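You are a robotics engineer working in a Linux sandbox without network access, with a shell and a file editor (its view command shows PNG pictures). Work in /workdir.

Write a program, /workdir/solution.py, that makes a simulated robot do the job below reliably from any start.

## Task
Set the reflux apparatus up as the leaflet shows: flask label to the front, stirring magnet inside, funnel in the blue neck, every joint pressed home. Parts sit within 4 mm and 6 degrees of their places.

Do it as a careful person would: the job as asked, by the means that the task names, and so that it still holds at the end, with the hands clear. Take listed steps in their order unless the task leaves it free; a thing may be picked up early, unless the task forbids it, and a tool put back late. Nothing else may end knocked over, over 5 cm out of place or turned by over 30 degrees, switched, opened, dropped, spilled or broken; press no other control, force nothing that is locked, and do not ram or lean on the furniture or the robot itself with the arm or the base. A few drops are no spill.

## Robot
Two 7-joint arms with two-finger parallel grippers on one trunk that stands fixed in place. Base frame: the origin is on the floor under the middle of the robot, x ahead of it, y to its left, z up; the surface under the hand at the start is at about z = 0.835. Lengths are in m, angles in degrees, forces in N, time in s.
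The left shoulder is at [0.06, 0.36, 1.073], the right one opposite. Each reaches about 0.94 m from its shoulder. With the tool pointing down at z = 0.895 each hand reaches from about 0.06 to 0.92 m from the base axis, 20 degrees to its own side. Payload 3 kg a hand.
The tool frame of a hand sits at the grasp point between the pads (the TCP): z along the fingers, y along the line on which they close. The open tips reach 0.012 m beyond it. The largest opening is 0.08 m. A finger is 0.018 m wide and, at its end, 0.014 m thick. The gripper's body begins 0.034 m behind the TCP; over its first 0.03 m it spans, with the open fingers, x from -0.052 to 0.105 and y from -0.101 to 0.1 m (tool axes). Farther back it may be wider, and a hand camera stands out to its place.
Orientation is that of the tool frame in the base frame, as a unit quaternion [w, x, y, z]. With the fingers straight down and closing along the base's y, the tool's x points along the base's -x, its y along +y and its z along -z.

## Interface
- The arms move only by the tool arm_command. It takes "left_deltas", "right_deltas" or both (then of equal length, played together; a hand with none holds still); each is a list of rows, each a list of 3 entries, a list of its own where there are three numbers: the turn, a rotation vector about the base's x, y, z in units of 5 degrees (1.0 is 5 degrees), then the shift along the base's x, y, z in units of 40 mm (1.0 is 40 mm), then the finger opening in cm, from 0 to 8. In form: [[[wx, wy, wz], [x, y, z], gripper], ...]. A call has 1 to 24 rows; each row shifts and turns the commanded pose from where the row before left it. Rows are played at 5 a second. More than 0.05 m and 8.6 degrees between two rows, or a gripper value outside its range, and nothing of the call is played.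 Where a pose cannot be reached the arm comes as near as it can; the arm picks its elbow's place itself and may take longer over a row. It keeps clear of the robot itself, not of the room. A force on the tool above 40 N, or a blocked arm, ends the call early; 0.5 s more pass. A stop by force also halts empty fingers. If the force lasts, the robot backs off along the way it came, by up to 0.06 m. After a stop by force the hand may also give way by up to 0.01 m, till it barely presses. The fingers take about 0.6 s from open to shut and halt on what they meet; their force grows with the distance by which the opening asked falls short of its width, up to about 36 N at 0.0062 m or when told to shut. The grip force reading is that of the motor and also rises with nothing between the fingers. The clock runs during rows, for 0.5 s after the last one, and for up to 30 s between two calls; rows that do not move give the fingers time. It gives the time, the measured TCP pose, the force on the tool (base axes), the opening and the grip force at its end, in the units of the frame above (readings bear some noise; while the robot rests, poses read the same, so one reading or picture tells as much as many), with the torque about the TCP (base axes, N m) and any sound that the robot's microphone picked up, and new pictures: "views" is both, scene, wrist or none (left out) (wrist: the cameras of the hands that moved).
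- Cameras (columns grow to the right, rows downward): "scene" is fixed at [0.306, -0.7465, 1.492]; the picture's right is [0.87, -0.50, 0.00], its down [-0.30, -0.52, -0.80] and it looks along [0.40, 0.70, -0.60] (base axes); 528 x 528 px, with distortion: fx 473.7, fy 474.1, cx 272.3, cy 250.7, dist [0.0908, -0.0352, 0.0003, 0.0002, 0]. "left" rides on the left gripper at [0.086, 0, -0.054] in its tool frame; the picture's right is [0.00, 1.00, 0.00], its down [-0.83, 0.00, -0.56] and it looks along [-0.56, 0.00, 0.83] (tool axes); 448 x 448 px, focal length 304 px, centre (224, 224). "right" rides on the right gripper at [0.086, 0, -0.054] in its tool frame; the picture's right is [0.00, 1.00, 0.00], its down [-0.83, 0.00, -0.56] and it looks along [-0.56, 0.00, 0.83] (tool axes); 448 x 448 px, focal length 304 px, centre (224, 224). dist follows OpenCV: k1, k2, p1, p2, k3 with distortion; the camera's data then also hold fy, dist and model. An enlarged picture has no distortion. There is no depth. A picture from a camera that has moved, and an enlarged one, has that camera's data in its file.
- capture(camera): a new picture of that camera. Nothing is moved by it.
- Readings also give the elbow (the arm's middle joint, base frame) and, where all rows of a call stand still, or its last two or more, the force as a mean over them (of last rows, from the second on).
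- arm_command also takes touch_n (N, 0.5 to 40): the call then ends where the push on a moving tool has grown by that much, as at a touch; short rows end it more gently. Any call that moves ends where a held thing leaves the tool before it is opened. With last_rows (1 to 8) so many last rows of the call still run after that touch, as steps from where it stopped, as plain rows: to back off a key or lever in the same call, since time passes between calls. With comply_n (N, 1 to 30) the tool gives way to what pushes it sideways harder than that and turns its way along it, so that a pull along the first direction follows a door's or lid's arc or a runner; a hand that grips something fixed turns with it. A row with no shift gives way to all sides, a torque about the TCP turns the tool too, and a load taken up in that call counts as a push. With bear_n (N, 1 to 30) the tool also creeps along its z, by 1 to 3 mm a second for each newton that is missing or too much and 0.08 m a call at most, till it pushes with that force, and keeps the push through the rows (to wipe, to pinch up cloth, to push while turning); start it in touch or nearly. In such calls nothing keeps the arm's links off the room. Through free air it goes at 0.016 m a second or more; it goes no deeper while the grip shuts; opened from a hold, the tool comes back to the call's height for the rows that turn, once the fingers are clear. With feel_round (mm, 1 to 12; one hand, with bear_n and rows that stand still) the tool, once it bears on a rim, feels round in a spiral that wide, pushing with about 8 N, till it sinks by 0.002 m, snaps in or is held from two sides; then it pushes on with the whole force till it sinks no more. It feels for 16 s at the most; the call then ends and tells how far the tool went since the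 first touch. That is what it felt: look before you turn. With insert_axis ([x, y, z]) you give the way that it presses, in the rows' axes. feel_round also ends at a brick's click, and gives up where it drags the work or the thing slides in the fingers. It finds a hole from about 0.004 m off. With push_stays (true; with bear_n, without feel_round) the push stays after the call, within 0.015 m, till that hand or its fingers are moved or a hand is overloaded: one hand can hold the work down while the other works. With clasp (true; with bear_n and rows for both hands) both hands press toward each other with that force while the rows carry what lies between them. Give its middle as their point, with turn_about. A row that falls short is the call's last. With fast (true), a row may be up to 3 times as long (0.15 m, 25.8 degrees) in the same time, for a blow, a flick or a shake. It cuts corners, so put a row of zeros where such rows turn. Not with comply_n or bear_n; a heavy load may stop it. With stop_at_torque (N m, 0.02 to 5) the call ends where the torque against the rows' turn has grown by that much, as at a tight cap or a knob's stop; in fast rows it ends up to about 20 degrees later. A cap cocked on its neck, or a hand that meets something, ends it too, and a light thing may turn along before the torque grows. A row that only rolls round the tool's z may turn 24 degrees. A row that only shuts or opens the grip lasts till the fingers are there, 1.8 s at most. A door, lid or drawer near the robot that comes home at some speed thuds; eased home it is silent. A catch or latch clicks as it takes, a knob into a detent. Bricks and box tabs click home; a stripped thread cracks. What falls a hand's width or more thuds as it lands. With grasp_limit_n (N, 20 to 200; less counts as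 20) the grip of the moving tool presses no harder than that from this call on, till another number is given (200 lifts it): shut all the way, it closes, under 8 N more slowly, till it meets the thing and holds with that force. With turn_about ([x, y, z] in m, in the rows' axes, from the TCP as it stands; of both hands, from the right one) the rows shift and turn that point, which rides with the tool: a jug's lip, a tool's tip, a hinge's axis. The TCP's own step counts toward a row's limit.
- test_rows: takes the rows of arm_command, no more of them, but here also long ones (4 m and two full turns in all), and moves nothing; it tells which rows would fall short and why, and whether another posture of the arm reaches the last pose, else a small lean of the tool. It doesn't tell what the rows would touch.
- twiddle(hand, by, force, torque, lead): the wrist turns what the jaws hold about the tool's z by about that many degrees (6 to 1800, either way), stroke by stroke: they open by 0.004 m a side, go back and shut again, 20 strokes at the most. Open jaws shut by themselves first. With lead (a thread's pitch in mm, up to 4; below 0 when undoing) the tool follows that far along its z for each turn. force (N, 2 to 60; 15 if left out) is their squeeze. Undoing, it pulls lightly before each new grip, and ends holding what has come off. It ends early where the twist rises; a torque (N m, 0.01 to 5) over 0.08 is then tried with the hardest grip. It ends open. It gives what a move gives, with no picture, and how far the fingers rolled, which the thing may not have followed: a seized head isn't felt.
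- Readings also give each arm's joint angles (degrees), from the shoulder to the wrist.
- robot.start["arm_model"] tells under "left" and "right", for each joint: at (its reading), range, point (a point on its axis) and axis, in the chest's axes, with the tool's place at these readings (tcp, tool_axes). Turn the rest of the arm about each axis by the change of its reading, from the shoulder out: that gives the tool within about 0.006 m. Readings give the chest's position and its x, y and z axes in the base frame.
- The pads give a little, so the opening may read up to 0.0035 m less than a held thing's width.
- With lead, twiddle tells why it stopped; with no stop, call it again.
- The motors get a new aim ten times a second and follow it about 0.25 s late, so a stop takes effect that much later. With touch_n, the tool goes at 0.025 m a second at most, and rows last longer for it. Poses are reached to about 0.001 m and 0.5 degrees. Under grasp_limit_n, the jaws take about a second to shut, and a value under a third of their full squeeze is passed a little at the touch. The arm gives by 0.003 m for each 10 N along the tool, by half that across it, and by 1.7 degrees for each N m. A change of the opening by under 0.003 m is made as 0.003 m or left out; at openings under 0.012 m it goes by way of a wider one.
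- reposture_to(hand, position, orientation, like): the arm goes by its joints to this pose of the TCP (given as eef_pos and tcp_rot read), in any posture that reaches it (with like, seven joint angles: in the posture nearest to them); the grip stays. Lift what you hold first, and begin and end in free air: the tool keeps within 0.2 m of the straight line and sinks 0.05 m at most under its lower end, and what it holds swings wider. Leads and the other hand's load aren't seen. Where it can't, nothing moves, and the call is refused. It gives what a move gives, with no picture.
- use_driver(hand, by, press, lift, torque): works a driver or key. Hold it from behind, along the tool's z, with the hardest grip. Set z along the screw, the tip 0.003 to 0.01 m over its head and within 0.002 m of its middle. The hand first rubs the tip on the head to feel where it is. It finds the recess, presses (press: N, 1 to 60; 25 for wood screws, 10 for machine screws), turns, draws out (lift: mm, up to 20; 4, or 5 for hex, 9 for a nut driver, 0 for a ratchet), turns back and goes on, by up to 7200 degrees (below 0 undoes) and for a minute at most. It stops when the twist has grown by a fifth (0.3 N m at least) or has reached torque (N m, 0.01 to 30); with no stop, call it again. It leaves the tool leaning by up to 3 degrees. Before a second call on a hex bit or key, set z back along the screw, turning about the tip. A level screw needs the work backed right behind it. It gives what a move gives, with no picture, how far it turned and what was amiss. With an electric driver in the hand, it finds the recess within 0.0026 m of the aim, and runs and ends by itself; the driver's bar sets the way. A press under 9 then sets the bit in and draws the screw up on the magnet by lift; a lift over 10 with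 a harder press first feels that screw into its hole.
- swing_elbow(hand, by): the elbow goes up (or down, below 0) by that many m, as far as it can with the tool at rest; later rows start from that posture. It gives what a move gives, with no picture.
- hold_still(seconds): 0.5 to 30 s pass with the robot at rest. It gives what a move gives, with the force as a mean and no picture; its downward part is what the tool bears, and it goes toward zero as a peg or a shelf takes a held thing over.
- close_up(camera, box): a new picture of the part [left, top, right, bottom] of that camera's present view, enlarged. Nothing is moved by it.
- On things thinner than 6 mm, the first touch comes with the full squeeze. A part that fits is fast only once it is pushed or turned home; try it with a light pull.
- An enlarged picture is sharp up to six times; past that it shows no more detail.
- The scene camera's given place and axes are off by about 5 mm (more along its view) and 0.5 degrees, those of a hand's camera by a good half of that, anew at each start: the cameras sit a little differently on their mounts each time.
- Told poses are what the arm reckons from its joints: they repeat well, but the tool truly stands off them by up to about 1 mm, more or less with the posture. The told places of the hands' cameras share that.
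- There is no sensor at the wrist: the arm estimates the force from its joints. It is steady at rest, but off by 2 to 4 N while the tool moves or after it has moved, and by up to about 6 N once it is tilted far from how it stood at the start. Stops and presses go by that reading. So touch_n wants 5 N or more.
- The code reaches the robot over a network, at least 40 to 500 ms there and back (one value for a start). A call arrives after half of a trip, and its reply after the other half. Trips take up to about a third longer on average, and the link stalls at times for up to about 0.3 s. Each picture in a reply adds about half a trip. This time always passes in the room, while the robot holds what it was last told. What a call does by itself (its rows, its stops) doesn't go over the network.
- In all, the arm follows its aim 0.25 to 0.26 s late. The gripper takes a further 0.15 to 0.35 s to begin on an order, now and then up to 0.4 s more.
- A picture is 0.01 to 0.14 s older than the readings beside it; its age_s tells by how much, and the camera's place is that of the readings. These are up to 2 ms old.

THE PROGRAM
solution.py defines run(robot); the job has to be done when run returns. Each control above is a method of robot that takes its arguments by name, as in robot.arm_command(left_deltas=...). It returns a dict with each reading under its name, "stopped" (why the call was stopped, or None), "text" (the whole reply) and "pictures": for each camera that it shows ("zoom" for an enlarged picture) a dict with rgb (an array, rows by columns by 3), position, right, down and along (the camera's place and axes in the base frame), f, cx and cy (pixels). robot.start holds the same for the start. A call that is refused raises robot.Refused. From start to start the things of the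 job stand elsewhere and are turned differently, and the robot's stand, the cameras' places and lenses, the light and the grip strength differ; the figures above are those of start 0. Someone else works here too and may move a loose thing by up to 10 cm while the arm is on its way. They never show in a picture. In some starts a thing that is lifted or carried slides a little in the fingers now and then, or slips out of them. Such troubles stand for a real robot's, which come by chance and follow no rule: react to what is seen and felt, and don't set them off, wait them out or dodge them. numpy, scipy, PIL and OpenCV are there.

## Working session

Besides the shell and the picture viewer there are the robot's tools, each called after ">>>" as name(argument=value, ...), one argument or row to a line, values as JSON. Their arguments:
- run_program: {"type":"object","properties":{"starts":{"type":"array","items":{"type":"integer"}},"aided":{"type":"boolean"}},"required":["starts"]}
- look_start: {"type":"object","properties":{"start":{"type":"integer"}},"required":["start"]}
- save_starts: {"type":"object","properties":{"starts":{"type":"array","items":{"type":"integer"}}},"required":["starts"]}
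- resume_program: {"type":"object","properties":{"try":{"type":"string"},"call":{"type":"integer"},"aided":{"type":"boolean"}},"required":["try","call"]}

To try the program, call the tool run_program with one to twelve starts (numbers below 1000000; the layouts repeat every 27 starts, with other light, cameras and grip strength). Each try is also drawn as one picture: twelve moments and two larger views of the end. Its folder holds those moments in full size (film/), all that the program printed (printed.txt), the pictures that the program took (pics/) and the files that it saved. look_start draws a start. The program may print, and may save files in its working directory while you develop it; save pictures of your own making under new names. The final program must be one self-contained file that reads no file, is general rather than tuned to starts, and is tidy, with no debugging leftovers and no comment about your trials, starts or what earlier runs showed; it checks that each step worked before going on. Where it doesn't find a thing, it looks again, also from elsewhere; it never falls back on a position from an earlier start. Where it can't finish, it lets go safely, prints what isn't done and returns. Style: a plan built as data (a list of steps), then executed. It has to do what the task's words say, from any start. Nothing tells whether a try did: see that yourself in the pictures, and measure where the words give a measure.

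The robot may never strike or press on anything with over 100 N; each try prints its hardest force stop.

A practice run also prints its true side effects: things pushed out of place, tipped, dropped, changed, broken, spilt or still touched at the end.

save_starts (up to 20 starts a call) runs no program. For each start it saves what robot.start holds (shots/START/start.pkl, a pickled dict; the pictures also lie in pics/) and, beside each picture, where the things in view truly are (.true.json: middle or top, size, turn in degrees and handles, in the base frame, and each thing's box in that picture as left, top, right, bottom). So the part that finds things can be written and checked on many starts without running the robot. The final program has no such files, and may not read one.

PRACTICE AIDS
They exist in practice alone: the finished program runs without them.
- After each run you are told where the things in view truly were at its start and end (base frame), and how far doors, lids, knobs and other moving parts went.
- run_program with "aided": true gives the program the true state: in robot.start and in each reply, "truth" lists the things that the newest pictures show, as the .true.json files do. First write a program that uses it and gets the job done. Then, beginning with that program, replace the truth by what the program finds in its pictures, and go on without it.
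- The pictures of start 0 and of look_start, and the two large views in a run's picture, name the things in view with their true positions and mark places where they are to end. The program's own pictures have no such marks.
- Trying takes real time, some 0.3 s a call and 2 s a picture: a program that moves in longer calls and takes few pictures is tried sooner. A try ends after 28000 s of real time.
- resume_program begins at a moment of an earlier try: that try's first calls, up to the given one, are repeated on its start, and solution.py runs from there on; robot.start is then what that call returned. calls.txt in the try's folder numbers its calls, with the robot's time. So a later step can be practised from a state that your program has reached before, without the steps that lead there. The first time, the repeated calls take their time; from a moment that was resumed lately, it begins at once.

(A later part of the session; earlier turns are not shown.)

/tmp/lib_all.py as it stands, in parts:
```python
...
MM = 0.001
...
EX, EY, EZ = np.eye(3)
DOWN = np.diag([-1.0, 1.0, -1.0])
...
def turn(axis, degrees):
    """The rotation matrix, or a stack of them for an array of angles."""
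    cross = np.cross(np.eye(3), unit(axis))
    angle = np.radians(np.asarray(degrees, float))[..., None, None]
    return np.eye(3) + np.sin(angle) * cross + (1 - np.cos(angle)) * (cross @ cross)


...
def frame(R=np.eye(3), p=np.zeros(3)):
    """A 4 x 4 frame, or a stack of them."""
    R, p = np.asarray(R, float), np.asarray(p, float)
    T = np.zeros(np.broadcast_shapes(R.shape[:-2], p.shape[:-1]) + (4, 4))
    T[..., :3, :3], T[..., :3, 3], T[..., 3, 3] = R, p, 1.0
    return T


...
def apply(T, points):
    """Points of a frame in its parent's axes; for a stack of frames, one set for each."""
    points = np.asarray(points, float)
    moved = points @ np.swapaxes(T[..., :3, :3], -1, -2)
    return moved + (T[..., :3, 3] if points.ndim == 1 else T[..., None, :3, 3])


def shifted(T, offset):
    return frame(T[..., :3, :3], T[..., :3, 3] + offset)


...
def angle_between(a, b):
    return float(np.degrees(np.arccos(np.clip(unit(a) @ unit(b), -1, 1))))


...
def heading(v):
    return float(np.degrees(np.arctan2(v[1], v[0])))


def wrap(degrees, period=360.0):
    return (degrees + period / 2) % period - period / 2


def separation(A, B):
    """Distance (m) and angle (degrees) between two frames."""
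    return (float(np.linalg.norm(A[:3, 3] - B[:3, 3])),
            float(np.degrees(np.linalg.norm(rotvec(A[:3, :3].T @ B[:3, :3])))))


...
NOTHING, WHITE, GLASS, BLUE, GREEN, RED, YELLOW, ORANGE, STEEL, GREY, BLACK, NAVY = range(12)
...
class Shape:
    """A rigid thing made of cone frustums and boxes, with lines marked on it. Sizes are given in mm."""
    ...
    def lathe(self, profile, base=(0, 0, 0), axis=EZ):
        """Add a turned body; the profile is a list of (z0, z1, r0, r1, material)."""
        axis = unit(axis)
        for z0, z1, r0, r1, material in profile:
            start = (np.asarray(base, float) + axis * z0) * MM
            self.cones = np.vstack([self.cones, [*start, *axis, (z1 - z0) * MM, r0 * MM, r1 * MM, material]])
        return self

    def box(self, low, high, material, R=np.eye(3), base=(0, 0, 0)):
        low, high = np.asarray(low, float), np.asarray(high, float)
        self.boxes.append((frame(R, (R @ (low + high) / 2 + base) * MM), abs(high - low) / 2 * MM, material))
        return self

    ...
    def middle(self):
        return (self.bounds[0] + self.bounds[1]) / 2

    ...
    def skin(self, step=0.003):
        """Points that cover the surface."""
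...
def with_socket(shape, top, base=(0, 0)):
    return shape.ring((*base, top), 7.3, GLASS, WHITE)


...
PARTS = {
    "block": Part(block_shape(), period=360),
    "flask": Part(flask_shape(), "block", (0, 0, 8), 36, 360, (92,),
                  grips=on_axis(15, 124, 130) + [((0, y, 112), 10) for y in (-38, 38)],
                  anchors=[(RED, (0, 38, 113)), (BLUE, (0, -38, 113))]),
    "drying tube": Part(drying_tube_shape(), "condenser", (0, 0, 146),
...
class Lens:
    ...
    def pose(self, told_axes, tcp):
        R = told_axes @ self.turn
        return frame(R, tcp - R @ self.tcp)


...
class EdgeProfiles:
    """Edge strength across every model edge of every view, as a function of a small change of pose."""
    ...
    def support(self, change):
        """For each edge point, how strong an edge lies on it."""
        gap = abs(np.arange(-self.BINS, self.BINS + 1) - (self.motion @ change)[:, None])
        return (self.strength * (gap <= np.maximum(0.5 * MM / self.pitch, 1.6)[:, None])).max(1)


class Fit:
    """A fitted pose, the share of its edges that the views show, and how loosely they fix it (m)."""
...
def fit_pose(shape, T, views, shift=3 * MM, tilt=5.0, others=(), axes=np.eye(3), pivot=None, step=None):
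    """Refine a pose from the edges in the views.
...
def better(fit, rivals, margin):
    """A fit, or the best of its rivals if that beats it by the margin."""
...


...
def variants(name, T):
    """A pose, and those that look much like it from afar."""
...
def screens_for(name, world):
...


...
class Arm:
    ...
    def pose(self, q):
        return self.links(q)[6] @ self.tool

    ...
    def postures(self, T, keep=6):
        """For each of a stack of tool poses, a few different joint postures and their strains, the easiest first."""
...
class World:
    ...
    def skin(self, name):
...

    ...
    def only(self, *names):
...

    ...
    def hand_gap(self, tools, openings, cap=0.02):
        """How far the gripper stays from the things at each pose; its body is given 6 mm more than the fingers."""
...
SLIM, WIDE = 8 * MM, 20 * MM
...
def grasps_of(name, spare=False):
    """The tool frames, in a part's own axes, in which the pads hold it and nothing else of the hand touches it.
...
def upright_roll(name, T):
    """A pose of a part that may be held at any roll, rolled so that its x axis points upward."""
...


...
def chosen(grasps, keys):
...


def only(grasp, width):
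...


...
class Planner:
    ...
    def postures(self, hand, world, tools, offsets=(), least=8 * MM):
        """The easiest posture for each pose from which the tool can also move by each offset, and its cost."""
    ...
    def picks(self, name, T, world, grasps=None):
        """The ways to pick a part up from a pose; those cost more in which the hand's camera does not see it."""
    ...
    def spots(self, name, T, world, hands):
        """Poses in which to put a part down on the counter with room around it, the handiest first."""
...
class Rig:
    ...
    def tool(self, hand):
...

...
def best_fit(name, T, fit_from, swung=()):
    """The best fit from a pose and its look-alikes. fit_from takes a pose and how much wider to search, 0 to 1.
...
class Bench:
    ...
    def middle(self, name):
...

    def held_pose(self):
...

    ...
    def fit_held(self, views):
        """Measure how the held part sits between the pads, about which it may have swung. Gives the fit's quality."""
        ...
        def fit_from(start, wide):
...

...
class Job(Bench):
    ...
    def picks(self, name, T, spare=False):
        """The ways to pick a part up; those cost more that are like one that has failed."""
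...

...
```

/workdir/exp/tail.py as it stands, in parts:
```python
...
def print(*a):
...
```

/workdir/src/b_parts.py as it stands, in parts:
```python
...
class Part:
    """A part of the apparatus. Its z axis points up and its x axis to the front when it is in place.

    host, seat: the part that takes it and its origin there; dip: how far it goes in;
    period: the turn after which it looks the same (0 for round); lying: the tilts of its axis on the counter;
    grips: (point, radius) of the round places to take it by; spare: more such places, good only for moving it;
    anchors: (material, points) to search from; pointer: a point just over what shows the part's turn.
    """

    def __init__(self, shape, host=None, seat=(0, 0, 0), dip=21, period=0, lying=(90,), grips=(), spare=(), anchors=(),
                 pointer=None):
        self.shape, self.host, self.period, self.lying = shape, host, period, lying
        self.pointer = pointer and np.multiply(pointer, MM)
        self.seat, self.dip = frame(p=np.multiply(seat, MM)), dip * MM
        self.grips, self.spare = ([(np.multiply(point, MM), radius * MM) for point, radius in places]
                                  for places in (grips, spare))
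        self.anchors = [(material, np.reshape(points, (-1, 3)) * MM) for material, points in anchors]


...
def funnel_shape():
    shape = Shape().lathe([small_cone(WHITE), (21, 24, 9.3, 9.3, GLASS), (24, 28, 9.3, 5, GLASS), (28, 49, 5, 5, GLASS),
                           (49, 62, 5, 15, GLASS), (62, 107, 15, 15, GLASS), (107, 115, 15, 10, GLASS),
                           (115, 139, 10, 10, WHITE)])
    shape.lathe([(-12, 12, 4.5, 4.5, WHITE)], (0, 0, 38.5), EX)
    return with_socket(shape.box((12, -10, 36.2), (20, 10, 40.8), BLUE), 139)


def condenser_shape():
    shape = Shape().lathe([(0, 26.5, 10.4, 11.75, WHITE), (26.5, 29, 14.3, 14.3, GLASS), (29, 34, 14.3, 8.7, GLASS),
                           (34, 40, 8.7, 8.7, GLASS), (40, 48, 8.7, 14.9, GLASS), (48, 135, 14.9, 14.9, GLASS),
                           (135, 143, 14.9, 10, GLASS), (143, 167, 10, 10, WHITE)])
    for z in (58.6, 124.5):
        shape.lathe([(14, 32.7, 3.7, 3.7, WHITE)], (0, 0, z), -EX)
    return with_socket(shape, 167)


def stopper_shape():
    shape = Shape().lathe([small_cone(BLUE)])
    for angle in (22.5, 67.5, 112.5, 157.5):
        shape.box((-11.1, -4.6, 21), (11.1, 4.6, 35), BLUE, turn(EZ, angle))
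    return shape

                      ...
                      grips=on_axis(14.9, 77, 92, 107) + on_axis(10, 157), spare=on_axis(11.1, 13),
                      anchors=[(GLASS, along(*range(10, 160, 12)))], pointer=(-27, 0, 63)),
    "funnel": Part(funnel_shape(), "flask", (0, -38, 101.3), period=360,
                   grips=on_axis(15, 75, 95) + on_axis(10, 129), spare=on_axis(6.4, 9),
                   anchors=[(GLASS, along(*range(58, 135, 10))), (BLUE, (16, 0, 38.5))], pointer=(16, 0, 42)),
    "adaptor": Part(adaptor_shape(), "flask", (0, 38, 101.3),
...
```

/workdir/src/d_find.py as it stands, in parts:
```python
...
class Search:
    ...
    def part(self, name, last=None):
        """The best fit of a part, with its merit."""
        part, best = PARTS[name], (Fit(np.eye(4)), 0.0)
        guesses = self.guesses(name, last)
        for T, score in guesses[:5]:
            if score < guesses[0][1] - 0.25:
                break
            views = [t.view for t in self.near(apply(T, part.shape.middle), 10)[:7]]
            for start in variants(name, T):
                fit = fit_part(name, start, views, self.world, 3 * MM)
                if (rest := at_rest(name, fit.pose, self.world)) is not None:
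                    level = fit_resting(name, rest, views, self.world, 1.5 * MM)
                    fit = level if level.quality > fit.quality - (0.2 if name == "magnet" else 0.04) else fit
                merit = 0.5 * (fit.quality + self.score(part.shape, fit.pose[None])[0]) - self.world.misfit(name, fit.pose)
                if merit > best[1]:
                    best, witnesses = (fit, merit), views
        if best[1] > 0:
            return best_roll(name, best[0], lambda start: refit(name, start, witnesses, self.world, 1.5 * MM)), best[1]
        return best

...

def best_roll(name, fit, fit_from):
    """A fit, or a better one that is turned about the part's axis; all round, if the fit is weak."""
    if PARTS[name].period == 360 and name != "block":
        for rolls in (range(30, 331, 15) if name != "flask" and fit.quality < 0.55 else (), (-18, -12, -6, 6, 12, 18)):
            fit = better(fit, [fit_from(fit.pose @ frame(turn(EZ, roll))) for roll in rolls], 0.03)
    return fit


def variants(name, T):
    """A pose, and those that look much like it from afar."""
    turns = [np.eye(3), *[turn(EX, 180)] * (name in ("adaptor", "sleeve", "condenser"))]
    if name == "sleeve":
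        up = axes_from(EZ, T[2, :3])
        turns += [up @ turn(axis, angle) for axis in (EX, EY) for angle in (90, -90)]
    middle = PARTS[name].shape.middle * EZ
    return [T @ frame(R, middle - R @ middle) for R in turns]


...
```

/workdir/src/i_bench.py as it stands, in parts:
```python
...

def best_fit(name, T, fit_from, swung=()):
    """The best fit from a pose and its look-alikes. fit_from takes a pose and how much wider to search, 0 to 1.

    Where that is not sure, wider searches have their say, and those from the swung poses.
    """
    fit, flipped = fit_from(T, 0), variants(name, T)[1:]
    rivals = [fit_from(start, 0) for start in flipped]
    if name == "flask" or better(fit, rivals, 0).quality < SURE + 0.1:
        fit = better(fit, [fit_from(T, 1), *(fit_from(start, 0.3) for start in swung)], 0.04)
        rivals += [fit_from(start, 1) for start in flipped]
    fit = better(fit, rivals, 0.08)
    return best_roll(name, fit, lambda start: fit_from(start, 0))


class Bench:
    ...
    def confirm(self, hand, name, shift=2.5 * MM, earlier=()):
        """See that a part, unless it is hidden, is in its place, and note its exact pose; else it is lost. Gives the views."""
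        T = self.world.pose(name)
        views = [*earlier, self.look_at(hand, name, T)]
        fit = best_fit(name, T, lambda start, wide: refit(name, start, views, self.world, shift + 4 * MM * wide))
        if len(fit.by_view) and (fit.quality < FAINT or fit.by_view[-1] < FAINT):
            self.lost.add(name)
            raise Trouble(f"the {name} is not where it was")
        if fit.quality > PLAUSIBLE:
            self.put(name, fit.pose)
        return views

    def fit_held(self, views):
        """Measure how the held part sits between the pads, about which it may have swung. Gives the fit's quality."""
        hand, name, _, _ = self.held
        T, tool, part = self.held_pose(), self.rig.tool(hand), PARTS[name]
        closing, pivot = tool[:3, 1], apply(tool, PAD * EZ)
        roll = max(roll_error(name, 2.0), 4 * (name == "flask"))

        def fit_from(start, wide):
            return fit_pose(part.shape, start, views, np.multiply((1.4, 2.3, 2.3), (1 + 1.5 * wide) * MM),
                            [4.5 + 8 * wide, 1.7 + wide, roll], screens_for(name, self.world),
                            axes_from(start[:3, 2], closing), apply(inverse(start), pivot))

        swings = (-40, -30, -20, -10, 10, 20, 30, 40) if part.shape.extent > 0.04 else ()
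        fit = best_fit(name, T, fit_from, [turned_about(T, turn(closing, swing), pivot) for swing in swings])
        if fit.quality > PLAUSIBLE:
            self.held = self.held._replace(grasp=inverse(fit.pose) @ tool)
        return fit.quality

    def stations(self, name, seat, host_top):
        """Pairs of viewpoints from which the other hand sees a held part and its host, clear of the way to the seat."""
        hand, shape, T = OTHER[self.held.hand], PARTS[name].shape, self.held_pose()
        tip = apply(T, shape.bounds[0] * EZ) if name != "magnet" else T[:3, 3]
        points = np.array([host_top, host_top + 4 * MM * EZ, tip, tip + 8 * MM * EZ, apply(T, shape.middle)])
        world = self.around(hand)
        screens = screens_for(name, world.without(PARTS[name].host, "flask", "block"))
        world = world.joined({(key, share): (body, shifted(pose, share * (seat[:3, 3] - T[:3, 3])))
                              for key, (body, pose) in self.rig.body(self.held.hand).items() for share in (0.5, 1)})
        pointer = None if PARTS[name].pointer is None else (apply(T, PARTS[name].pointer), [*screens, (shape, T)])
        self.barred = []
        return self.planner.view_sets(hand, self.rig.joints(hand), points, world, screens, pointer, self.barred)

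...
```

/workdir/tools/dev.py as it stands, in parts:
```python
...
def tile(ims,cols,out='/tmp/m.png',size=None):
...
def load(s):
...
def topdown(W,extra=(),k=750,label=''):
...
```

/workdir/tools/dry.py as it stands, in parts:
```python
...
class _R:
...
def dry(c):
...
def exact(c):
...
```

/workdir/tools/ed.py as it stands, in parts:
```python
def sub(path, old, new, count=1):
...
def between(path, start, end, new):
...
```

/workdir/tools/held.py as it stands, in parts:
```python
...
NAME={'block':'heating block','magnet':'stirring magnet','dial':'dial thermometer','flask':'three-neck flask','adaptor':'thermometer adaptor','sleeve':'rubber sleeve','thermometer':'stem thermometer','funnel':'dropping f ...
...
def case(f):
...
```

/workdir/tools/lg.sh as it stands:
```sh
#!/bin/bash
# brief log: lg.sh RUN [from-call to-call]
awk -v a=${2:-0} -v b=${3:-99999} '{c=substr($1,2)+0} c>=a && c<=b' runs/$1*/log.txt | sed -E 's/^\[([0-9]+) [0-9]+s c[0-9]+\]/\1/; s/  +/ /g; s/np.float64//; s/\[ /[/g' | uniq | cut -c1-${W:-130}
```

```bash
cd /workdir && W=150 tools/lg.sh 035_start35 295 350; cat > /tmp/t.py <<'EOF'
exec(open('/workdir/tools/dry.py').read())
ims=[]
for c in ('ck_295','sub_335'):
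    j,k=exact('035_start35/%s.pkl'%c);T=j.world.pose('adaptor');print(j.world.pose('racks')[:3,3],j.middle('adaptor'),T[:3,2],[len(j.picks('adaptor',T,s)) for s in (False,True)])
    ims.append(topdown(j.world,k=900)[60:,450:])
ims.append(cv2.imread(sorted(glob.glob('runs/035_start35/ov/03[0-3]*refit*'))[0])[...,::-1])
tile(ims,3)
EOF
OMP_NUM_THREADS=1 python3 -W ignore /tmp/t.py
```

```text
295 STEP adaptor into the red neck
295 nudge adaptor right 0.15 3 10.0mm 15.0d
305 refit adaptor q0.97 0.8mm 0.8d err[1 0 1]
305 refit adaptor q0.44 0.4mm 0.8d err[1 0 0]
312 refit adaptor q0.96 4.7mm 0.8d err[1 0 1]
312 refit adaptor q0.45 4.6mm 1.1d err[0 0 0]
312 nudge adaptor right 0.08 2 10.0mm 0.0d
316 refit adaptor q0.96 0.7mm 0.4d err[1 0 1]
316 refit adaptor q0.44 0.4mm 1.4d err[1 0 0]
322 refit adaptor q0.95 3.2mm 0.4d err[0 -1 1]
322 refit adaptor q0.45 3.0mm 1.6d err[0 -1 0]
322 nudge adaptor right 0.09 2 10.0mm 0.0d
329 refit adaptor q0.95 0.7mm 0.3d err[0 0 1]
329 refit adaptor q0.51 0.4mm 1.4d err[0 0 0]
335 refit adaptor q0.96 4.3mm 0.4d err[0 0 1]
335 refit adaptor q0.51 4.2mm 1.8d err[0 0 0]
335 !! Hemmed the fingers cannot get at the adaptor
347 search adaptor 3 q0.93 m0.76 [831.2 -357.9 845.8] [-0.18 -0.98 0. ] 169 err[0 0 1]
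347 !! Hemmed the fingers cannot get at the adaptor
[ 0.675 -0.29   0.835] [ 0.835 -0.341  0.846] [-0.429 -0.903  0.   ] [0, 0]
[ 0.675 -0.29   0.835] [ 0.831 -0.358  0.845] [-0.191 -0.982  0.   ] [0, 0]
```

View /tmp/m.png

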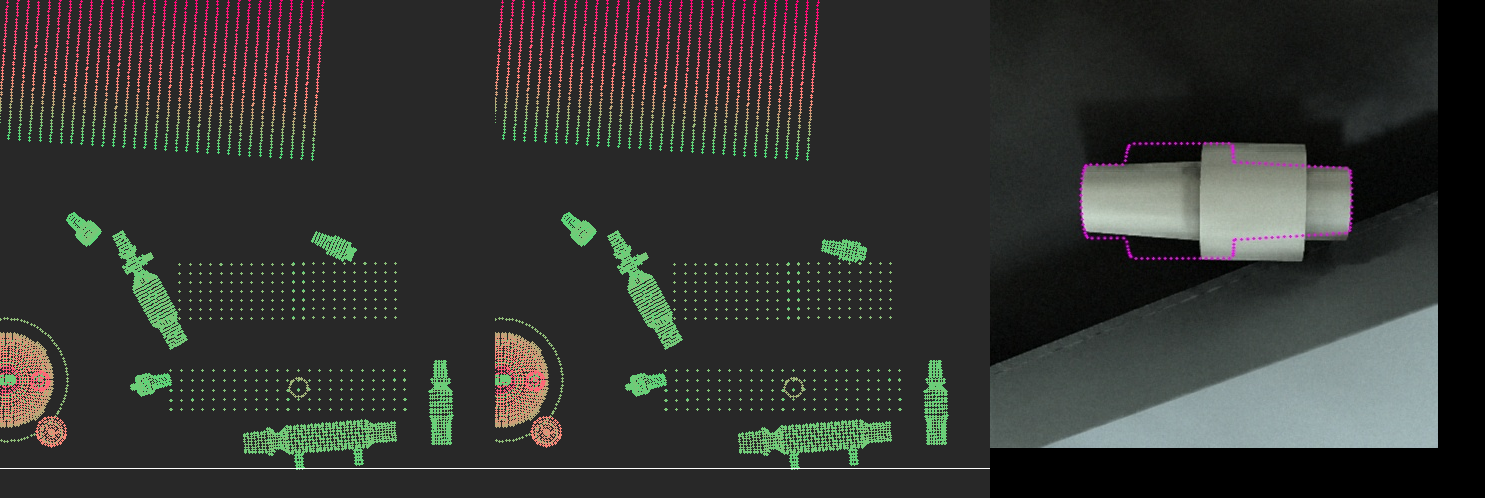

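```bash
cd /workdir; cat > /tmp/t.py <<'EOF'
exec(open('/workdir/tools/dry.py').read())
print(_R.start['arm_model']['right']['range'])
j,k=exact('035_start35/ck_295.pkl');a=j.rig.arms['right']
for x in (.80,.82,.835,.85):
  for lean in (0,6,12,20):
    T=frame(turn(EY,-lean)@turn(EZ,np.arange(0,360,30))@DOWN,(x,-.35,.862));q,s=a.postures(T,1)
    print(x,lean,' '.join('%3.0f/%.1f'%(q[i,0,3],s[i,0]) if np.isfinite(s[i,0]) else '   -   ' for i in range(12)))
import glob
Q=[]
for f in glob.glob('runs/03[45]*/rec.pkl'):
    F=open(f,'rb')
    try:
        while 1: r=pickle.load(F);Q.append((r[4][3],*separation(r[2],r[3])))
    except Exception: pass
Q=np.array(Q)
for lo,hi in ((0,34),(34,38),(38,42),(42,50),(50,70)):
    m=(Q[:,0]>=lo)&(Q[:,0]<hi)
    if m.any(): print(lo,hi,m.sum(),np.percentile(Q[m,1]*1e3,[50,90,100]),np.percentile(Q[m,2],[50,90,100]))
EOF
OMP_NUM_THREADS=1 python3 -W ignore /tmp/t.py
```

```text
[[-164.0, 164.0], [-99.0, 99.0], [-164.0, 164.0], [6.0, 174.0], [-164.0, 164.0], [-33.0, 179.0], [-209.0, 119.0]]
0.8 0  77/0.0  77/0.0  77/0.0  77/0.0  77/0.0  77/0.0  77/0.0  74/0.1  75/0.3  77/0.0  77/0.0  77/0.0
0.8 6  84/0.0  84/0.0  84/0.0  84/0.0  84/0.0  84/0.0  84/0.0  82/0.1  82/0.2  84/0.0  84/0.0  84/0.0
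0.8 12  90/0.0  90/0.0  90/0.0  90/0.0  90/0.0  90/0.0  90/0.0  89/0.1  88/0.1  91/0.0  90/0.0  90/0.0
0.8 20  97/0.0  97/0.0  97/0.0  97/0.0  97/0.0  97/0.0  97/0.0  95/0.0  95/0.1  97/0.0  97/0.0  97/0.0
0.82 0  68/0.0  68/0.0  68/0.0  68/0.0  68/0.0  68/0.0  68/0.0  66/0.2  66/0.3  69/0.0  68/0.0  68/0.0
0.82 6  77/0.0  77/0.0  77/0.0  77/0.0  77/0.0  77/0.0  77/0.0  75/0.1  75/0.2  77/0.0  77/0.0  77/0.0
0.82 12  84/0.0  84/0.0  84/0.0  84/0.0  84/0.0  84/0.0  84/0.0  82/0.1  81/0.2  84/0.0  84/0.0  84/0.0
0.82 20  91/0.0  91/0.0  91/0.0  91/0.0  91/0.0  91/0.0  91/0.0  89/0.0  89/0.1  92/0.0  91/0.0  91/0.0
0.835 0  61/0.0  61/0.0  61/0.0  61/0.0  61/0.0  61/0.0  61/0.0  59/0.2  60/0.4  61/0.0  61/0.0  61/0.0
0.835 6  71/0.0  71/0.0  71/0.0  71/0.0  71/0.0  71/0.0  71/0.0  68/0.1  69/0.3  71/0.0  71/0.0  71/0.0
0.835 12  79/0.0  79/0.0  79/0.0  79/0.0  79/0.0  79/0.0  79/0.0  77/0.1  76/0.2  79/0.0  79/0.0  79/0.0
0.835 20  87/0.0  87/0.0  87/0.0  87/0.0  87/0.0  87/0.0  87/0.0  84/0.0  84/0.1  87/0.0  87/0.0  87/0.0
0.85 0  52/0.0  52/0.0  52/0.0  52/0.0  52/0.0  52/0.0  52/0.0  49/0.4  50/0.5  52/0.0  52/0.0  52/0.0
0.85 6  64/0.0  64/0.0  64/0.0  64/0.0  64/0.0  64/0.0  64/0.0  62/0.2  62/0.3  64/0.0  64/0.0  64/0.0
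0.85 12  73/0.0  73/0.0  73/0.0  73/0.0  73/0.0  73/0.0  73/0.0  70/0.1  71/0.2  73/0.0  73/0.0  73/0.0
0.85 20  82/0.0  82/0.0  82/0.0  82/0.0  82/0.0  82/0.0  82/0.0  80/0.1  79/0.1  82/0.0  82/0.0  82/0.0
38 42 4 [0.358 0.615 0.72 ] [0.2   0.23  0.231]
42 50 61 [0.475 0.947 4.627] [0.213 0.338 1.794]
50 70 1082 [ 0.544  6.962 23.084] [0.229 0.442 1.944]
```

```bash
cd /workdir && cat > /tmp/t.py <<'EOF'
exec(open('/workdir/tools/dry.py').read())
j,k=exact('035_start31/sub_1074.pkl');n='stopper';T=upright_roll(n,j.world.pose(n));print(T,j.world.pose('racks')[:3,3])
for s in (False,True):
    P=j.picks(n,T,s);print(len(P),sorted({(h.key[1],round(angle_between(h.tool[:3,2],-EZ)),round(h.grasp[2,3]*1e3)) for h in P}))
g=grasps_of(n,True)
for kind in sorted({k[1] for k in g.keys}):
    i=[i for i,k in enumerate(g.keys) if k[1]==kind][0]
    print(kind,round(angle_between(g.frames[i][:3,2],-EZ)),round(g.frames[i][2,3]*1e3),round(g.widths[i]*1e3),end=' | ')
EOF
OMP_NUM_THREADS=1 python3 -W ignore /tmp/t.py
```

```text
[[ 1.     0.    -0.     0.626]
 [ 0.    -1.    -0.    -0.162]
 [-0.     0.    -1.     0.87 ]
 [ 0.     0.     0.     1.   ]] [ 0.625 -0.39   0.835]
0 []
36 [(64, 50, 5)]
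0 120 27 23 | 1 120 25 23 | 3 120 27 23 | 4 120 25 23 | 6 135 26 23 | 7 135 23 23 | 9 135 26 23 | 10 135 23 23 | 12 120 30 23 | 13 120 28 23 | 15 120 30 23 | 16 120 28 23 | 18 135 29 23 | 19 135 27 23 | 21 135 29 23 | 22 135 27 23 | 24 120 34 23 | 25 120 32 23 | 27 120 34 23 | 28 120 32 23 | 30 135 33 23 | 31 135 30 23 | 33 135 33 23 | 34 135 30 23 | 48 90 9 13 | 49 90 9 13 | 51 90 9 13 | 52 90 9 13 | 54 110 8 13 | 55 110 7 13 | 57 110 8 13 | 58 110 7 13 | 61 130 5 13 | 64 130 5 13 | 66 73 18 39 | 69 90 18 35 | 72 73 18 39 | 75 90 18 35 | 78 73 18 39 | 81 90 18 35 | 84 73 18 39 | 87 90 18 35 | 90 73 18 39 | 93 90 18 35 | 96 73 18 39 | 99 90 18 35 | 102 73 18 39 | 105 90 18 35 | 108 73 18 39 | 111 90 18 35 | 114 73 18 39 | 117 90 18 35 | 120 73 18 39 | 123 90 18 35 | 
```

```bash
cd /workdir && cat > /tmp/t.py <<'EOF'
exec(open('/workdir/tools/dry.py').read())
j,k=exact('035_start31/sub_1074.pkl');n='stopper';T=upright_roll(n,j.world.pose(n))
P=j.picks(n,T,True);G=chosen(grasps_of(n,True),{h.key for h in P});print({h.hand for h in P},len(G.frames))
S=j.planner.spots(n,T,j.world,{h.hand for h in P});print(len(S))
pose=shifted(S[0][0],1.5*MM*EZ);tools=pose@G.frames
print(pose[:3,3],np.sort(j.world.only('counter').hand_gap(tools,G.widths+WIDE,4*MM))[::-1][:6]*1e3)
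EOF
OMP_NUM_THREADS=1 python3 -W ignore /tmp/t.py; cat tools/hug.py
```

```text
{'right', 'left'} 48
72
[ 0.719 -0.2    0.848] [ -6.451  -6.821 -17.612 -18.879 -23.505 -25.073]
# hug.py NAME N : how parts that hug the racks can be got at
exec(open('/workdir/tools/dry.py').read())
def hugging(n,rng):
    room=np.array([.625+rng.choice([-.05,0,0,.05]),-.29-rng.choice([0,0,.05,.1,.15,.2]),TABLE])
    W=World({k:(sh,frame(p=room)) for k,sh in FURNITURE.items()})
    W.things['leaflet']=(LEAFLET,frame(turn(EZ,rng.uniform(-7,7)),room+(rng.uniform(.34,.41),rng.uniform(.04,.18),0)))
    P=PARTS[n];x0,x1,y0,y1=(-.02,.24,.5,.69) if n in('dial','flask') else (-.06,.2,-.15,.2)
    while True:
        h=rng.uniform(0,360) if rng.random()<.5 else rng.choice([0,180] if n=='dial' else [90,270])+rng.normal()*8
        R=turn(EZ,h)@turn(EY,P.lying[0])@turn(EZ,rng.uniform(0,360) if n=='flask' else rng.choice([90,-90]))
        T=frame(R,room+(rng.uniform(x0,x1),rng.uniform(y0,y1),0)-(R@(P.shape.middle*EZ))*(1,1,0));sk=apply(T,P.shape.skin(.003));T=shifted(T,(TABLE-sk[:,2].min())*EZ)
        if 0<W.without('counter').clearance(apply(T,P.shape.skin(.003)))<.004 and on_counter(W,apply(T,P.shape.middle),.02): W.put(n,T);return W
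if sys.argv[0].endswith('hug.py'):
  for n in sys.argv[2:]:
    j,_=case('g0');out=collections.Counter();bad=[];t0=time.time();n=n.replace('_',' ')
    for s in range(int(sys.argv[1])):
        j.world=hugging(n,np.random.default_rng(s));T=upright_roll(n,j.world.pose(n))
        if j.picks(n,T): r='pick'
        elif (p:=j.picks(n,T,True)): r='spare' if p[0].cost<1.6 else 'spare-hard'
        else:
            st=j.planner.nudge(n,T,j.world);r='none' if st is None else 'nudge' if st.worth>1 else 'weak'
        out[r]+=1
        if r in('none','weak'): bad.append(s)
    print(n,dict(out),bad,'%.0fs'%(time.time()-t0),flush=True)
```

```bash
cd /workdir && for s in 28 31 33 36 37 40; do echo "== $s"; grep -E 'held (condenser|funnel|flask).*yaw|refit block.*yaw' runs/035_start$s/log.txt | sed -E 's/ [0-9]+s c[0-9]+//; s/tip.*w[0-9.]+//; s/ [0-9.]+mm [0-9.]+d//; s/err\[.*\]//' | awk '{printf "%s %s %s %s; ",$1,$3,$4,$5}'; echo; done; sed -n 95,291p src/a_geom.py
```

```text
== 28
[99] block q0.72 yaw+0; [101] block q0.73 yaw+1; [110] block q0.84 yaw+0; [152] flask q0.66 yaw-0; [194] flask q0.67 yaw-0; [238] flask q0.65 yaw+0; [809] funnel q0.75 yaw-0; [829] funnel q0.55 yaw-2; [1045] condenser q0.59 yaw-0; [1057] condenser q0.58 yaw+1; 
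== 31
[186] block q0.74 yaw+0; [188] block q0.72 yaw-0; [196] block q0.77 yaw-0; [201] block q0.78 yaw+0; [203] block q0.82 yaw+0; [210] block q0.76 yaw-0; [232] flask q0.81 yaw-0; [253] flask q0.75 yaw-1; [538] funnel q0.74 yaw-3; [885] funnel q0.64 yaw+0; [896] funnel q0.65 yaw+0; 
== 33
[91] block q0.75 yaw+0; [93] block q0.73 yaw+0; [102] block q0.67 yaw-1; [106] block q0.69 yaw-0; [108] block q0.78 yaw-1; [115] block q0.68 yaw-0; [129] flask q0.67 yaw-0; [156] flask q0.66 yaw+0; [573] funnel q0.66 yaw-4; [602] funnel q0.59 yaw-2; [615] funnel q0.62 yaw-2; [1174] condenser q0.60 yaw+0; [1186] condenser q0.64 yaw+2; [1198] condenser q0.62 yaw+2; 
== 36
[94] block q0.68 yaw+0; [96] block q0.80 yaw+0; [105] block q0.77 yaw-0; [150] flask q0.75 yaw-1; [563] funnel q0.67 yaw+2; [578] funnel q0.67 yaw+2; [801] condenser q0.64 yaw+2; [812] condenser q0.67 yaw+1; 
== 37
[128] block q0.70 yaw-0; [130] block q0.71 yaw-1; [140] block q0.72 yaw+6; [146] block q0.57 yaw+6; [148] block q0.67 yaw+4; [156] block q0.80 yaw+0; [161] block q0.72 yaw-0; [163] block q0.74 yaw-0; [170] block q0.70 yaw+0; [244] flask q0.62 yaw-0; [810] funnel q0.68 yaw+1; [825] funnel q0.68 yaw+1; [994] condenser q0.55 yaw+1; 
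== 40
[95] block q0.66 yaw-1; [97] block q0.73 yaw-1; [105] block q0.62 yaw-0; [119] block q0.72 yaw-0; [121] block q0.69 yaw-0; [131] block q0.82 yaw-0; [136] block q0.77 yaw-0; [138] block q0.70 yaw+0; [145] block q0.77 yaw+1; [196] flask q0.60 yaw+1; [210] flask q0.64 yaw+0; [649] funnel q0.59 yaw-0; [664] funnel q0.58 yaw+0; [825] condenser q0.51 yaw+3; [843] condenser q0.54 yaw+2; 
    return np.degrees(np.arctan2(dot(np.cross(a, b), axis), dot(a, b) - dot(a, axis) * dot(b, axis)))


def heading(v):
    return float(np.degrees(np.arctan2(v[1], v[0])))


def wrap(degrees, period=360.0):
    return (degrees + period / 2) % period - period / 2


def separation(A, B):
    """Distance (m) and angle (degrees) between two frames."""
    return (float(np.linalg.norm(A[:3, 3] - B[:3, 3])),
            float(np.degrees(np.linalg.norm(rotvec(A[:3, :3].T @ B[:3, :3])))))


def blend(A, B, share):
    """The frame that lies this share of the straight way from A to B."""
    R = Rotation.from_rotvec(share * rotvec(B[:3, :3] @ A[:3, :3].T)).as_matrix()
    return frame(R @ A[:3, :3], A[:3, 3] + share * (B[:3, 3] - A[:3, 3]))


# ---------------------------------------------------------------- shapes

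NOTHING, WHITE, GLASS, BLUE, GREEN, RED, YELLOW, ORANGE, STEEL, GREY, BLACK, NAVY = range(12)
COLOURS = np.array([[45, 45, 45], [215, 215, 210], [120, 125, 125], [25, 70, 170], [30, 150, 60],
                    [190, 30, 25], [220, 190, 40], [175, 115, 70], [165, 160, 158], [150, 155, 160],
                    [25, 25, 25], [25, 45, 75]], float)


class Shape:
    """A rigid thing made of cone frustums and boxes, with lines marked on it. Sizes are given in mm."""

    def __init__(self):
        self.cones = np.zeros((0, 10))
        self.boxes = []
        self.marks = np.zeros((0, 14))
        self.hollow = None
        self._skin = {}

    def lathe(self, profile, base=(0, 0, 0), axis=EZ):
        """Add a turned body; the profile is a list of (z0, z1, r0, r1, material)."""
        axis = unit(axis)
        for z0, z1, r0, r1, material in profile:
            start = (np.asarray(base, float) + axis * z0) * MM
            self.cones = np.vstack([self.cones, [*start, *axis, (z1 - z0) * MM, r0 * MM, r1 * MM, material]])
        return self

    def box(self, low, high, material, R=np.eye(3), base=(0, 0, 0)):
        low, high = np.asarray(low, float), np.asarray(high, float)
        self.boxes.append((frame(R, (R @ (low + high) / 2 + base) * MM), abs(high - low) / 2 * MM, material))
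        return self

    def bore(self, profile, base=(0, 0, 0)):
        """Hollow out a turned body. It counts for distances, not for what is seen."""
        self.hollow = (self.hollow or Shape()).lathe([(*row, NOTHING) for row in profile], base)
        return self

    def mark(self, start, end, face, inward, inside, outside):
        """Add a border between two materials on a face; inward points to the first material."""
        self.marks = np.vstack([self.marks, [*np.multiply(start, MM), *np.multiply(end, MM),
                                             *unit(face), *unit(inward), inside, outside]])
        return self

    def ring(self, centre, radius, inside, outside, face=EZ):
        R = axes_from(face)
        a = np.linspace(0, 2 * np.pi, 49)
        spokes = np.outer(np.cos(a), R[:, 0]) + np.outer(np.sin(a), R[:, 1])
        rim = np.asarray(centre, float) + spokes * radius * 1.0014
        for k in range(48):
            self.mark(rim[k], rim[k + 1], face, -spokes[k] - spokes[k + 1], inside, outside)
        return self

    def border(self, corners, inside, outside, face=EZ):
        for start, end in zip(corners, np.roll(corners, -1, 0)):
            self.mark(start, end, face, np.mean(corners, 0) - (start + end) / 2, inside, outside)
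        return self

    def cast(self, origin, rays, shrink=0.0):
        """Distance to the first surface along each unit ray, and its material."""
        hits, materials = [np.full((len(rays), 1), 9.0)], [[NOTHING]]
        with np.errstate(all="ignore"):
            if len(self.cones):
                axis, length = self.cones[:, 3:6], self.cones[:, 6]
                slope = (self.cones[:, 8] - self.cones[:, 7]) / length
                o = origin - self.cones[:, :3]
                oz, dz = (o * axis).sum(1), rays @ axis.T
                radius = self.cones[:, 7] - shrink * np.hypot(1, slope) + slope * oz
                a = 1 - dz * dz * (1 + slope * slope)
                b = rays @ o.T - dz * (oz + slope * radius)
                c = (o * o).sum(1) - oz * oz - radius * radius
                t = (-b - np.sqrt(b * b - a * c)) / a
                z = oz + t * dz
                t = np.where((z >= shrink) & (z <= length - shrink) & (t > 0), t, 9.0)
                cap = (np.where(dz > 0, shrink, length - shrink) - oz) / dz
                hits.append(np.minimum(t, np.where(((a * cap + 2 * b) * cap + c <= 0) & (cap > 0), cap, 9.0)))
                materials.append(self.cones[:, 9])
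            for T, half, material in self.boxes:
                o, d = (origin - T[:3, 3]) @ T[:3, :3], rays @ T[:3, :3]
                middle, reach = -o / d, (half - shrink) / abs(d)
                near, far = (middle - reach).max(1), (middle + reach).min(1)
                hits.append(np.where((near <= far) & (near > 0), near, 9.0)[:, None])
                materials.append([material])
        hits = np.hstack(hits)
        return hits.min(1), np.concatenate(materials).astype(int)[hits.argmin(1)]

    def distance(self, points):
        """Signed distance of points from the shape."""
        best, line = np.full(len(points), 9.0), None
        for cone in self.cones:
            axis, (length, r0, r1) = cone[3:6], cone[6:9]
            if line is None or axis @ line[3:6] < 0.999 or np.linalg.norm(np.cross(cone[:3] - line[:3], axis)) > 1e-6:
                line, d = cone, points - cone[:3]
                height = d @ axis
                radial = np.sqrt(np.maximum(np.einsum("ij,ij->i", d, d) - height * height, 0))
            z = height - (cone[:3] - line[:3]) @ axis
            across = radial - r0 - (r1 - r0) / length * np.clip(z, 0, length)
            along = abs(z - length / 2) - length / 2
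            outside = np.sqrt(np.maximum(across, 0) ** 2 + np.maximum(along, 0) ** 2)
            best = np.minimum(best, np.where(outside > 0, outside, across))
        for T, half, _ in self.boxes:
            q = abs((points - T[:3, 3]) @ T[:3, :3]) - half
            best = np.minimum(best, np.linalg.norm(np.maximum(q, 0), axis=1) + np.minimum(q.max(1), 0))
        return np.maximum(best, -self.hollow.distance(points)) if self.hollow else best

    def bounds(self):
        """The low and the high corner of a box round the shape."""
        corners = [apply(T, half * sign) for T, half, _ in self.boxes for sign in itertools.product((1, -1), repeat=3)]
        for cone, sign in itertools.product(self.cones, (1, -1)):
            spread = sign * np.sqrt(np.maximum(1 - cone[3:6] ** 2, 0))
            corners += [cone[:3] + cone[7] * spread, cone[:3] + cone[6] * cone[3:6] + cone[8] * spread]
        return np.min(corners, 0), np.max(corners, 0)

    @property
    def middle(self):
        return (self.bounds[0] + self.bounds[1]) / 2

    @property
    def extent(self):
        return float(np.linalg.norm(self.bounds[1] - self.bounds[0]) / 2)

    def skin(self, step=0.003):
        """Points that cover the surface."""
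        if step not in self._skin:
            points = []
            for cone in self.cones:
                R, (length, r0, r1) = axes_from(cone[3:6]), cone[6:9]
                rows = [(s * length, r0 + s * (r1 - r0))
                        for s in np.linspace(0, 1, 2 + int(np.hypot(length, r1 - r0) / step))]
                rows += [(z, r) for z, rim in ((0, r0), (length, r1)) for r in np.arange(0, rim, step)]
                for z, r in rows:
                    a = np.linspace(0, 2 * np.pi, 4 * (1 + int(1.6 * r / step)), endpoint=False)
                    points.append(np.c_[r * np.cos(a), r * np.sin(a), np.full(len(a), z)] @ R.T + cone[:3])
            for T, half, _ in self.boxes:
                ticks = [np.linspace(-h, h, 2 + int(2 * h / step)) for h in half]
                for k in range(3):
                    face = ticks[:k] + [ticks[k][[0, -1]]] + ticks[k + 1:]
                    points.append(apply(T, np.stack(np.meshgrid(*face), -1).reshape(-1, 3)))
            points = np.unique(np.vstack(points).round(6), axis=0)
            self._skin[step] = points[self.distance(points) > -0.5 * MM]
        return self._skin[step]

    def outline(self, eye, step):
        """Points and tangents of all the lines that may show as edges from this eye."""
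        lines, points, tangents = [], [], []
        for cone in self.cones:
            base, axis, (length, r0, r1) = cone[:3], cone[3:6], cone[6:9]
            R = axes_from(axis, eye - base)
            e = (eye - base) @ R
            cos = (r0 + (r1 - r0) / length * e[2]) / max(e[0], 1e-9)
            if abs(cos) < 1:
                for sign in (1, -1):
                    spoke = R @ [cos, sign * np.sqrt(1 - cos * cos), 0]
                    lines.append((base + r0 * spoke, base + r1 * spoke + length * axis))
            for z, r in ((0, r0), (length, r1)):
                a = np.linspace(0, 2 * np.pi, max(6, int(2 * np.pi * r / step)), endpoint=False)
                points.append(base + z * axis + r * (np.outer(np.cos(a), R[:, 0]) + np.outer(np.sin(a), R[:, 1])))
                tangents.append(np.outer(-np.sin(a), R[:, 0]) + np.outer(np.cos(a), R[:, 1]))
        for T, half, _ in self.boxes:
            for k, a, b in itertools.product(range(3), (1, -1), (1, -1)):
                lines.append(apply(T, [half * np.insert([a, b], k, end) for end in (1, -1)]))
        for start, end in lines:
            n = max(1, int(round(np.linalg.norm(end - start) / step)))
            points.append(start + np.outer((np.arange(n) + 0.5) / n, end - start))
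            tangents.append(np.tile(unit(end - start), (n, 1)))
        return np.vstack(points + [np.zeros((0, 3))]), np.vstack(tangents + [np.zeros((0, 3))])

    def marked(self, eye, step):
        """Points on the marks that face this eye, each with the row of its mark."""
        marks = self.marks[(unit(eye - self.marks[:, :3]) * self.marks[:, 6:9]).sum(1) > 0.2]
        run = np.r_[0, np.cumsum(np.linalg.norm(marks[:, 3:6] - marks[:, :3], axis=1))]
        at = np.arange(step / 2, run[-1], step)
        k = np.searchsorted(run, at) - 1
        marks = marks[k]
        return marks[:, :3] + unit(marks[:, 3:6] - marks[:, :3]) * (at - run[k])[:, None], marks
```

```bash
cd /workdir && cp -r src src_bak_0900 && cat tools/ed.py && cat > /tmp/e.py <<'EOF'
exec(open('/workdir/tools/ed.py').read())
sub('b_parts','''    anchors: (material, points) to search from; pointer: a point just over what shows the part's turn.
    """

    def __init__(self, shape, host=None, seat=(0, 0, 0), dip=21, period=0, lying=(90,), grips=(), spare=(), anchors=(),
                 pointer=None):
        self.shape, self.host, self.period, self.lying = shape, host, period, lying
        self.pointer = pointer and np.multiply(pointer, MM)
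''','''    anchors: (material, points) to search from; spurs: adds to a shape what sticks out and shows the part's turn.
    """

    def __init__(self, body, host=None, seat=(0, 0, 0), dip=21, period=0, lying=(90,), grips=(), spare=(), anchors=(),
                 spurs=None):
        self.body, self.host, self.period, self.lying = body, host, period, lying
        self.shape, self.spurs = (spurs(copy.deepcopy(body)), spurs(Shape())) if spurs else (body, None)
''')
sub('b_parts','''    shape.lathe([(-12, 12, 4.5, 4.5, WHITE)], (0, 0, 38.5), EX)
    return with_socket(shape.box((12, -10, 36.2), (20, 10, 40.8), BLUE), 139)
''','''    return with_socket(shape, 139)


def with_tap(shape):
    return shape.lathe([(-12, 12, 4.5, 4.5, WHITE)], (0, 0, 38.5), EX).box((12, -10, 36.2), (20, 10, 40.8), BLUE)
''')
sub('b_parts','''    for z in (58.6, 124.5):
        shape.lathe([(14, 32.7, 3.7, 3.7, WHITE)], (0, 0, z), -EX)
    return with_socket(shape, 167)
''','''    return with_socket(shape, 167)


def with_nipples(shape):
    for z in (58.6, 124.5):
        shape.lathe([(14, 32.7, 3.7, 3.7, WHITE)], (0, 0, z), -EX)
    return shape
''')
sub('b_parts','pointer=(-27, 0, 63))','spurs=with_nipples)')
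sub('b_parts','pointer=(16, 0, 42))','spurs=with_tap)')
sub('i_bench','''        pointer = None if PARTS[name].pointer is None else (apply(T, PARTS[name].pointer), [*screens, (shape, T)])
''','''        pointer = PARTS[name].spurs and (apply(T, PARTS[name].spurs.skin().max(0) * EZ + POINTERS[name]), [*screens, (shape, T)])
''')
EOF
python3 - <<'EOF'
import re
s=open('/tmp/e.py').read()
s=s[:s.index("sub('i_bench'")]
s+='''sub('b_parts','spurs=None):','spurs=None, pointer=None):')
sub('b_parts',"what sticks out and shows the part's turn.\\n","what sticks out and shows the part's turn;\\n    pointer: a point just over that.\\n")
sub('b_parts','(body, None)\\n','(body, None)\\n        self.pointer = pointer and np.multiply(pointer, MM)\\n')
sub('b_parts','spurs=with_nipples)','spurs=with_nipples, pointer=(-27, 0, 63))')
sub('b_parts','spurs=with_tap)','spurs=with_tap, pointer=(16, 0, 42))')
'''
exec(s)
EOF
cat tools/held.py; ls runs/03[45]*/dump | grep -cE 'funnel|condenser'
```

```text
def sub(path, old, new, count=1):
    path='/workdir/'+(path if '.' in path else 'src/'+path+'.py'); s=open(path).read()
    assert s.count(old)>=1, ('missing',path,old[:60])
    assert count==0 or s.count(old)==count, ('count',s.count(old),old[:60])
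    open(path,'w').write(s.replace(old,new))
def between(path, start, end, new):
    path='/workdir/'+(path if '.' in path else 'src/'+path+'.py'); s=open(path).read()
    i=s.index(start); j=s.index(end,i+1) if end else len(s)
    open(path,'w').write(s[:i]+new+s[j:])
exec(open('/workdir/tools/dev.py').read())
NAME={'block':'heating block','magnet':'stirring magnet','dial':'dial thermometer','flask':'three-neck flask','adaptor':'thermometer adaptor','sleeve':'rubber sleeve','thermometer':'stem thermometer','funnel':'dropping funnel','stopper':'funnel stopper','condenser':'coil condenser','drying tube':'drying tube','bung':'vented bung'}
class FakeRig:
    def __init__(s,d): s.d=d
    def tool(s,h): return s.d['tools'][h]
    def width(s,h): return s.d['widths'][h]
def case(f):
    d=pickle.load(open(f,'rb'));b=Bench.__new__(Bench);b.rig=FakeRig(d);b.held=Held(*d['held']) if d['held'] else None
    b.world=World({n:(PARTS[n].shape if n in PARTS else FURNITURE.get(n,LEAFLET),T) for n,T in d['poses'].items()})
    views=[]
    for rgb,pose,ff,c,tcp,ax in d['views']:
        v=View.__new__(View);v.rgb,v.pose,v.f,v.centre,v.tcp,v.told_axes,v.size=rgb,pose,ff,c,tcp,ax,rgb.shape[0]
        own=[h for h in HANDS if np.linalg.norm(d['tools'][h][:3,3]-tcp)<0.002]
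        v.screens=[(hand_shape(round(d['widths'][h]/MM),h not in own),d['tools'][h]) for h in HANDS if h in own or (b.held and h==b.held.hand)]
        views.append(v)
    return b,views,{t['name']:t for t in d['truth'] or []}
def err(name,T,truth):
    t=truth.get(NAME[name])
    if not t: return 'no truth'
    e=(apply(T,PARTS[name].shape.middle*(EZ if name=='flask' else 1))-t['centre'])*1e3
    return 'e%s tilt%+.0f(%d)'%(e.round().astype(int),angle_between(T[:3,2],EZ)-t['tilt'],t['tilt'])+(' yaw%+.0f'%wrap(heading(T[:3,0])+90-t['yaw']) if t['tilt']<25 and PARTS[name].period==360 else '')
78
```

```bash
cd /workdir && cat > /tmp/e.py <<'EOF'
exec(open('/workdir/tools/ed.py').read())
between('d_find','def best_roll(','def variants(','''def best_roll(name, fit, views, world, fit_from):
    """A fit, or a better one that is turned about the part's axis."""
    part = PARTS[name]
    if name == "flask":
        return better(fit, [fit_from(fit.pose @ frame(turn(EZ, roll))) for roll in (-18, -12, -6, 6, 12, 18)], 0.03)
    if not part.spurs:
        return fit

    def evidence(T):
        edges = EdgeProfiles(part.spurs, T, views, T[:3, 3], 4 * MM, 1.5 * MM, others)
        return max((edges.support(np.r_[0, 0, 0, T[:3, 2] * np.radians(roll)]) - 0.35).sum() for roll in range(-6, 7, 3))

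    others = [*screens_for(name, world), (part.body, fit.pose)]
    poses = fit.pose @ frame(turn(EZ, np.arange(0, 360, 15)))
    best = np.argmax([evidence(T) + 3 * (k == 0) for k, T in enumerate(poses)])
    fit = fit_from(poses[best]) if best else fit
    turned = fit_pose(part.spurs, fit.pose, views, 0.2 * MM, [0.05, 0.05, 5], others, fit.pose[:3, :3], np.zeros(3))
    return Fit(turned.pose if turned.quality > 0.35 else fit.pose, fit.quality, fit.by_view)


''')
sub('d_find','best_roll(name, best[0], lambda','best_roll(name, best[0], witnesses, self.world, lambda')
sub('i_bench','def best_fit(name, T, fit_from, swung=()):','def best_fit(name, T, views, world, fit_from, swung=()):')
sub('i_bench','best_roll(name, fit, lambda','best_roll(name, fit, views, world, lambda')
sub('i_bench','best_fit(name, T, lambda','best_fit(name, T, views, self.world, lambda')
sub('i_bench','best_fit(name, T, fit_from, [','best_fit(name, T, views, self.world, fit_from, [')
EOF
python3 /tmp/e.py; cat > /tmp/t.py <<'EOF'
exec(open('/workdir/tools/held.py').read())
new=best_roll;E=[]
for f in sorted(glob.glob('runs/03[45]*/dump/*funnel*')+glob.glob('runs/03[45]*/dump/*condenser*')):
    b,views,tr=case(f);n=b.held.name;t=tr.get(NAME[n])
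    if not t or t['tilt']>25 or len(views)<3: continue
    r=[]
    for best_roll in (lambda n,fit,*a:fit,new):
        b,views,tr=case(f);t0=time.time();q=b.fit_held(views);r.append(wrap(heading(b.held_pose()[:3,0])+90-t['yaw']))
    print(f[5:].replace('_start','s').replace('/dump/',':')[:-4],'q%.2f'%q,np.round(r,1),'%.1fs'%(time.time()-t0));E.append(r)
print(np.sqrt(np.mean(np.square(E),0)))
EOF
OMP_NUM_THREADS=1 python3 -W ignore /tmp/t.py
```

```text
034s0:0866_held_funnel q0.74 [0.6 1. ] 2.1s
034s0:0879_held_funnel q0.75 [ 2.5 -0.7] 2.0s
034s0:1110_held_condenser q0.69 [0.8 0.2] 1.9s
034s0:1121_held_condenser q0.69 [ 1. -0.] 1.8s
034s12:0658_held_funnel q0.63 [0.5 2. ] 2.4s
034s12:0673_held_funnel q0.64 [0.1 0.7] 3.3s
034s12:0847_held_condenser q0.66 [-0.7 -0.4] 1.9s
034s2:0707_held_funnel q0.69 [-0.3 -1.1] 3.2s
034s2:0721_held_funnel q0.70 [ 0.2 -1. ] 2.0s
034s2:1002_held_condenser q0.57 [-0.5 -1.1] 1.9s
035s28:0829_held_funnel q0.55 [-2.4  0.7] 5.4s
035s28:1045_held_condenser q0.59 [-0.5 -0.6] 2.5s
035s28:1057_held_condenser q0.58 [0.9 0.6] 1.9s
035s31:0885_held_funnel q0.65 [0.1 0.6] 1.9s
035s31:0896_held_funnel q0.65 [0.3 0.3] 2.1s
035s33:0602_held_funnel q0.59 [-1.7  1.1] 3.5s
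035s33:0615_held_funnel q0.62 [-1.6 -1.3] 3.0s
035s33:1174_held_condenser q0.61 [-28.6   0. ] 3.2s
035s33:1186_held_condenser q0.64 [1.7 1.9] 4.2s
035s33:1198_held_condenser q0.62 [1.8 1.3] 4.0s
035s36:0563_held_funnel q0.67 [2.2 2.3] 2.3s
035s36:0578_held_funnel q0.67 [2.5 1.1] 2.4s
035s36:0801_held_condenser q0.64 [1.8 1.4] 1.9s
035s36:0812_held_condenser q0.67 [1.4 1.9] 3.2s
035s37:0810_held_funnel q0.68 [1.  0.5] 1.9s
035s37:0825_held_funnel q0.68 [1.5 1.4] 1.9s
035s37:0994_held_condenser q0.54 [0.5 0.7] 2.5s
035s40:0649_held_funnel q0.59 [-0.3  0. ] 2.3s
035s40:0664_held_funnel q0.57 [-0.2  0.5] 3.8s
035s40:0825_held_condenser q0.51 [3.  1.8] 6.1s
035s40:0843_held_condenser q0.54 [2.  2.2] 2.1s
[5.318 1.167]
```

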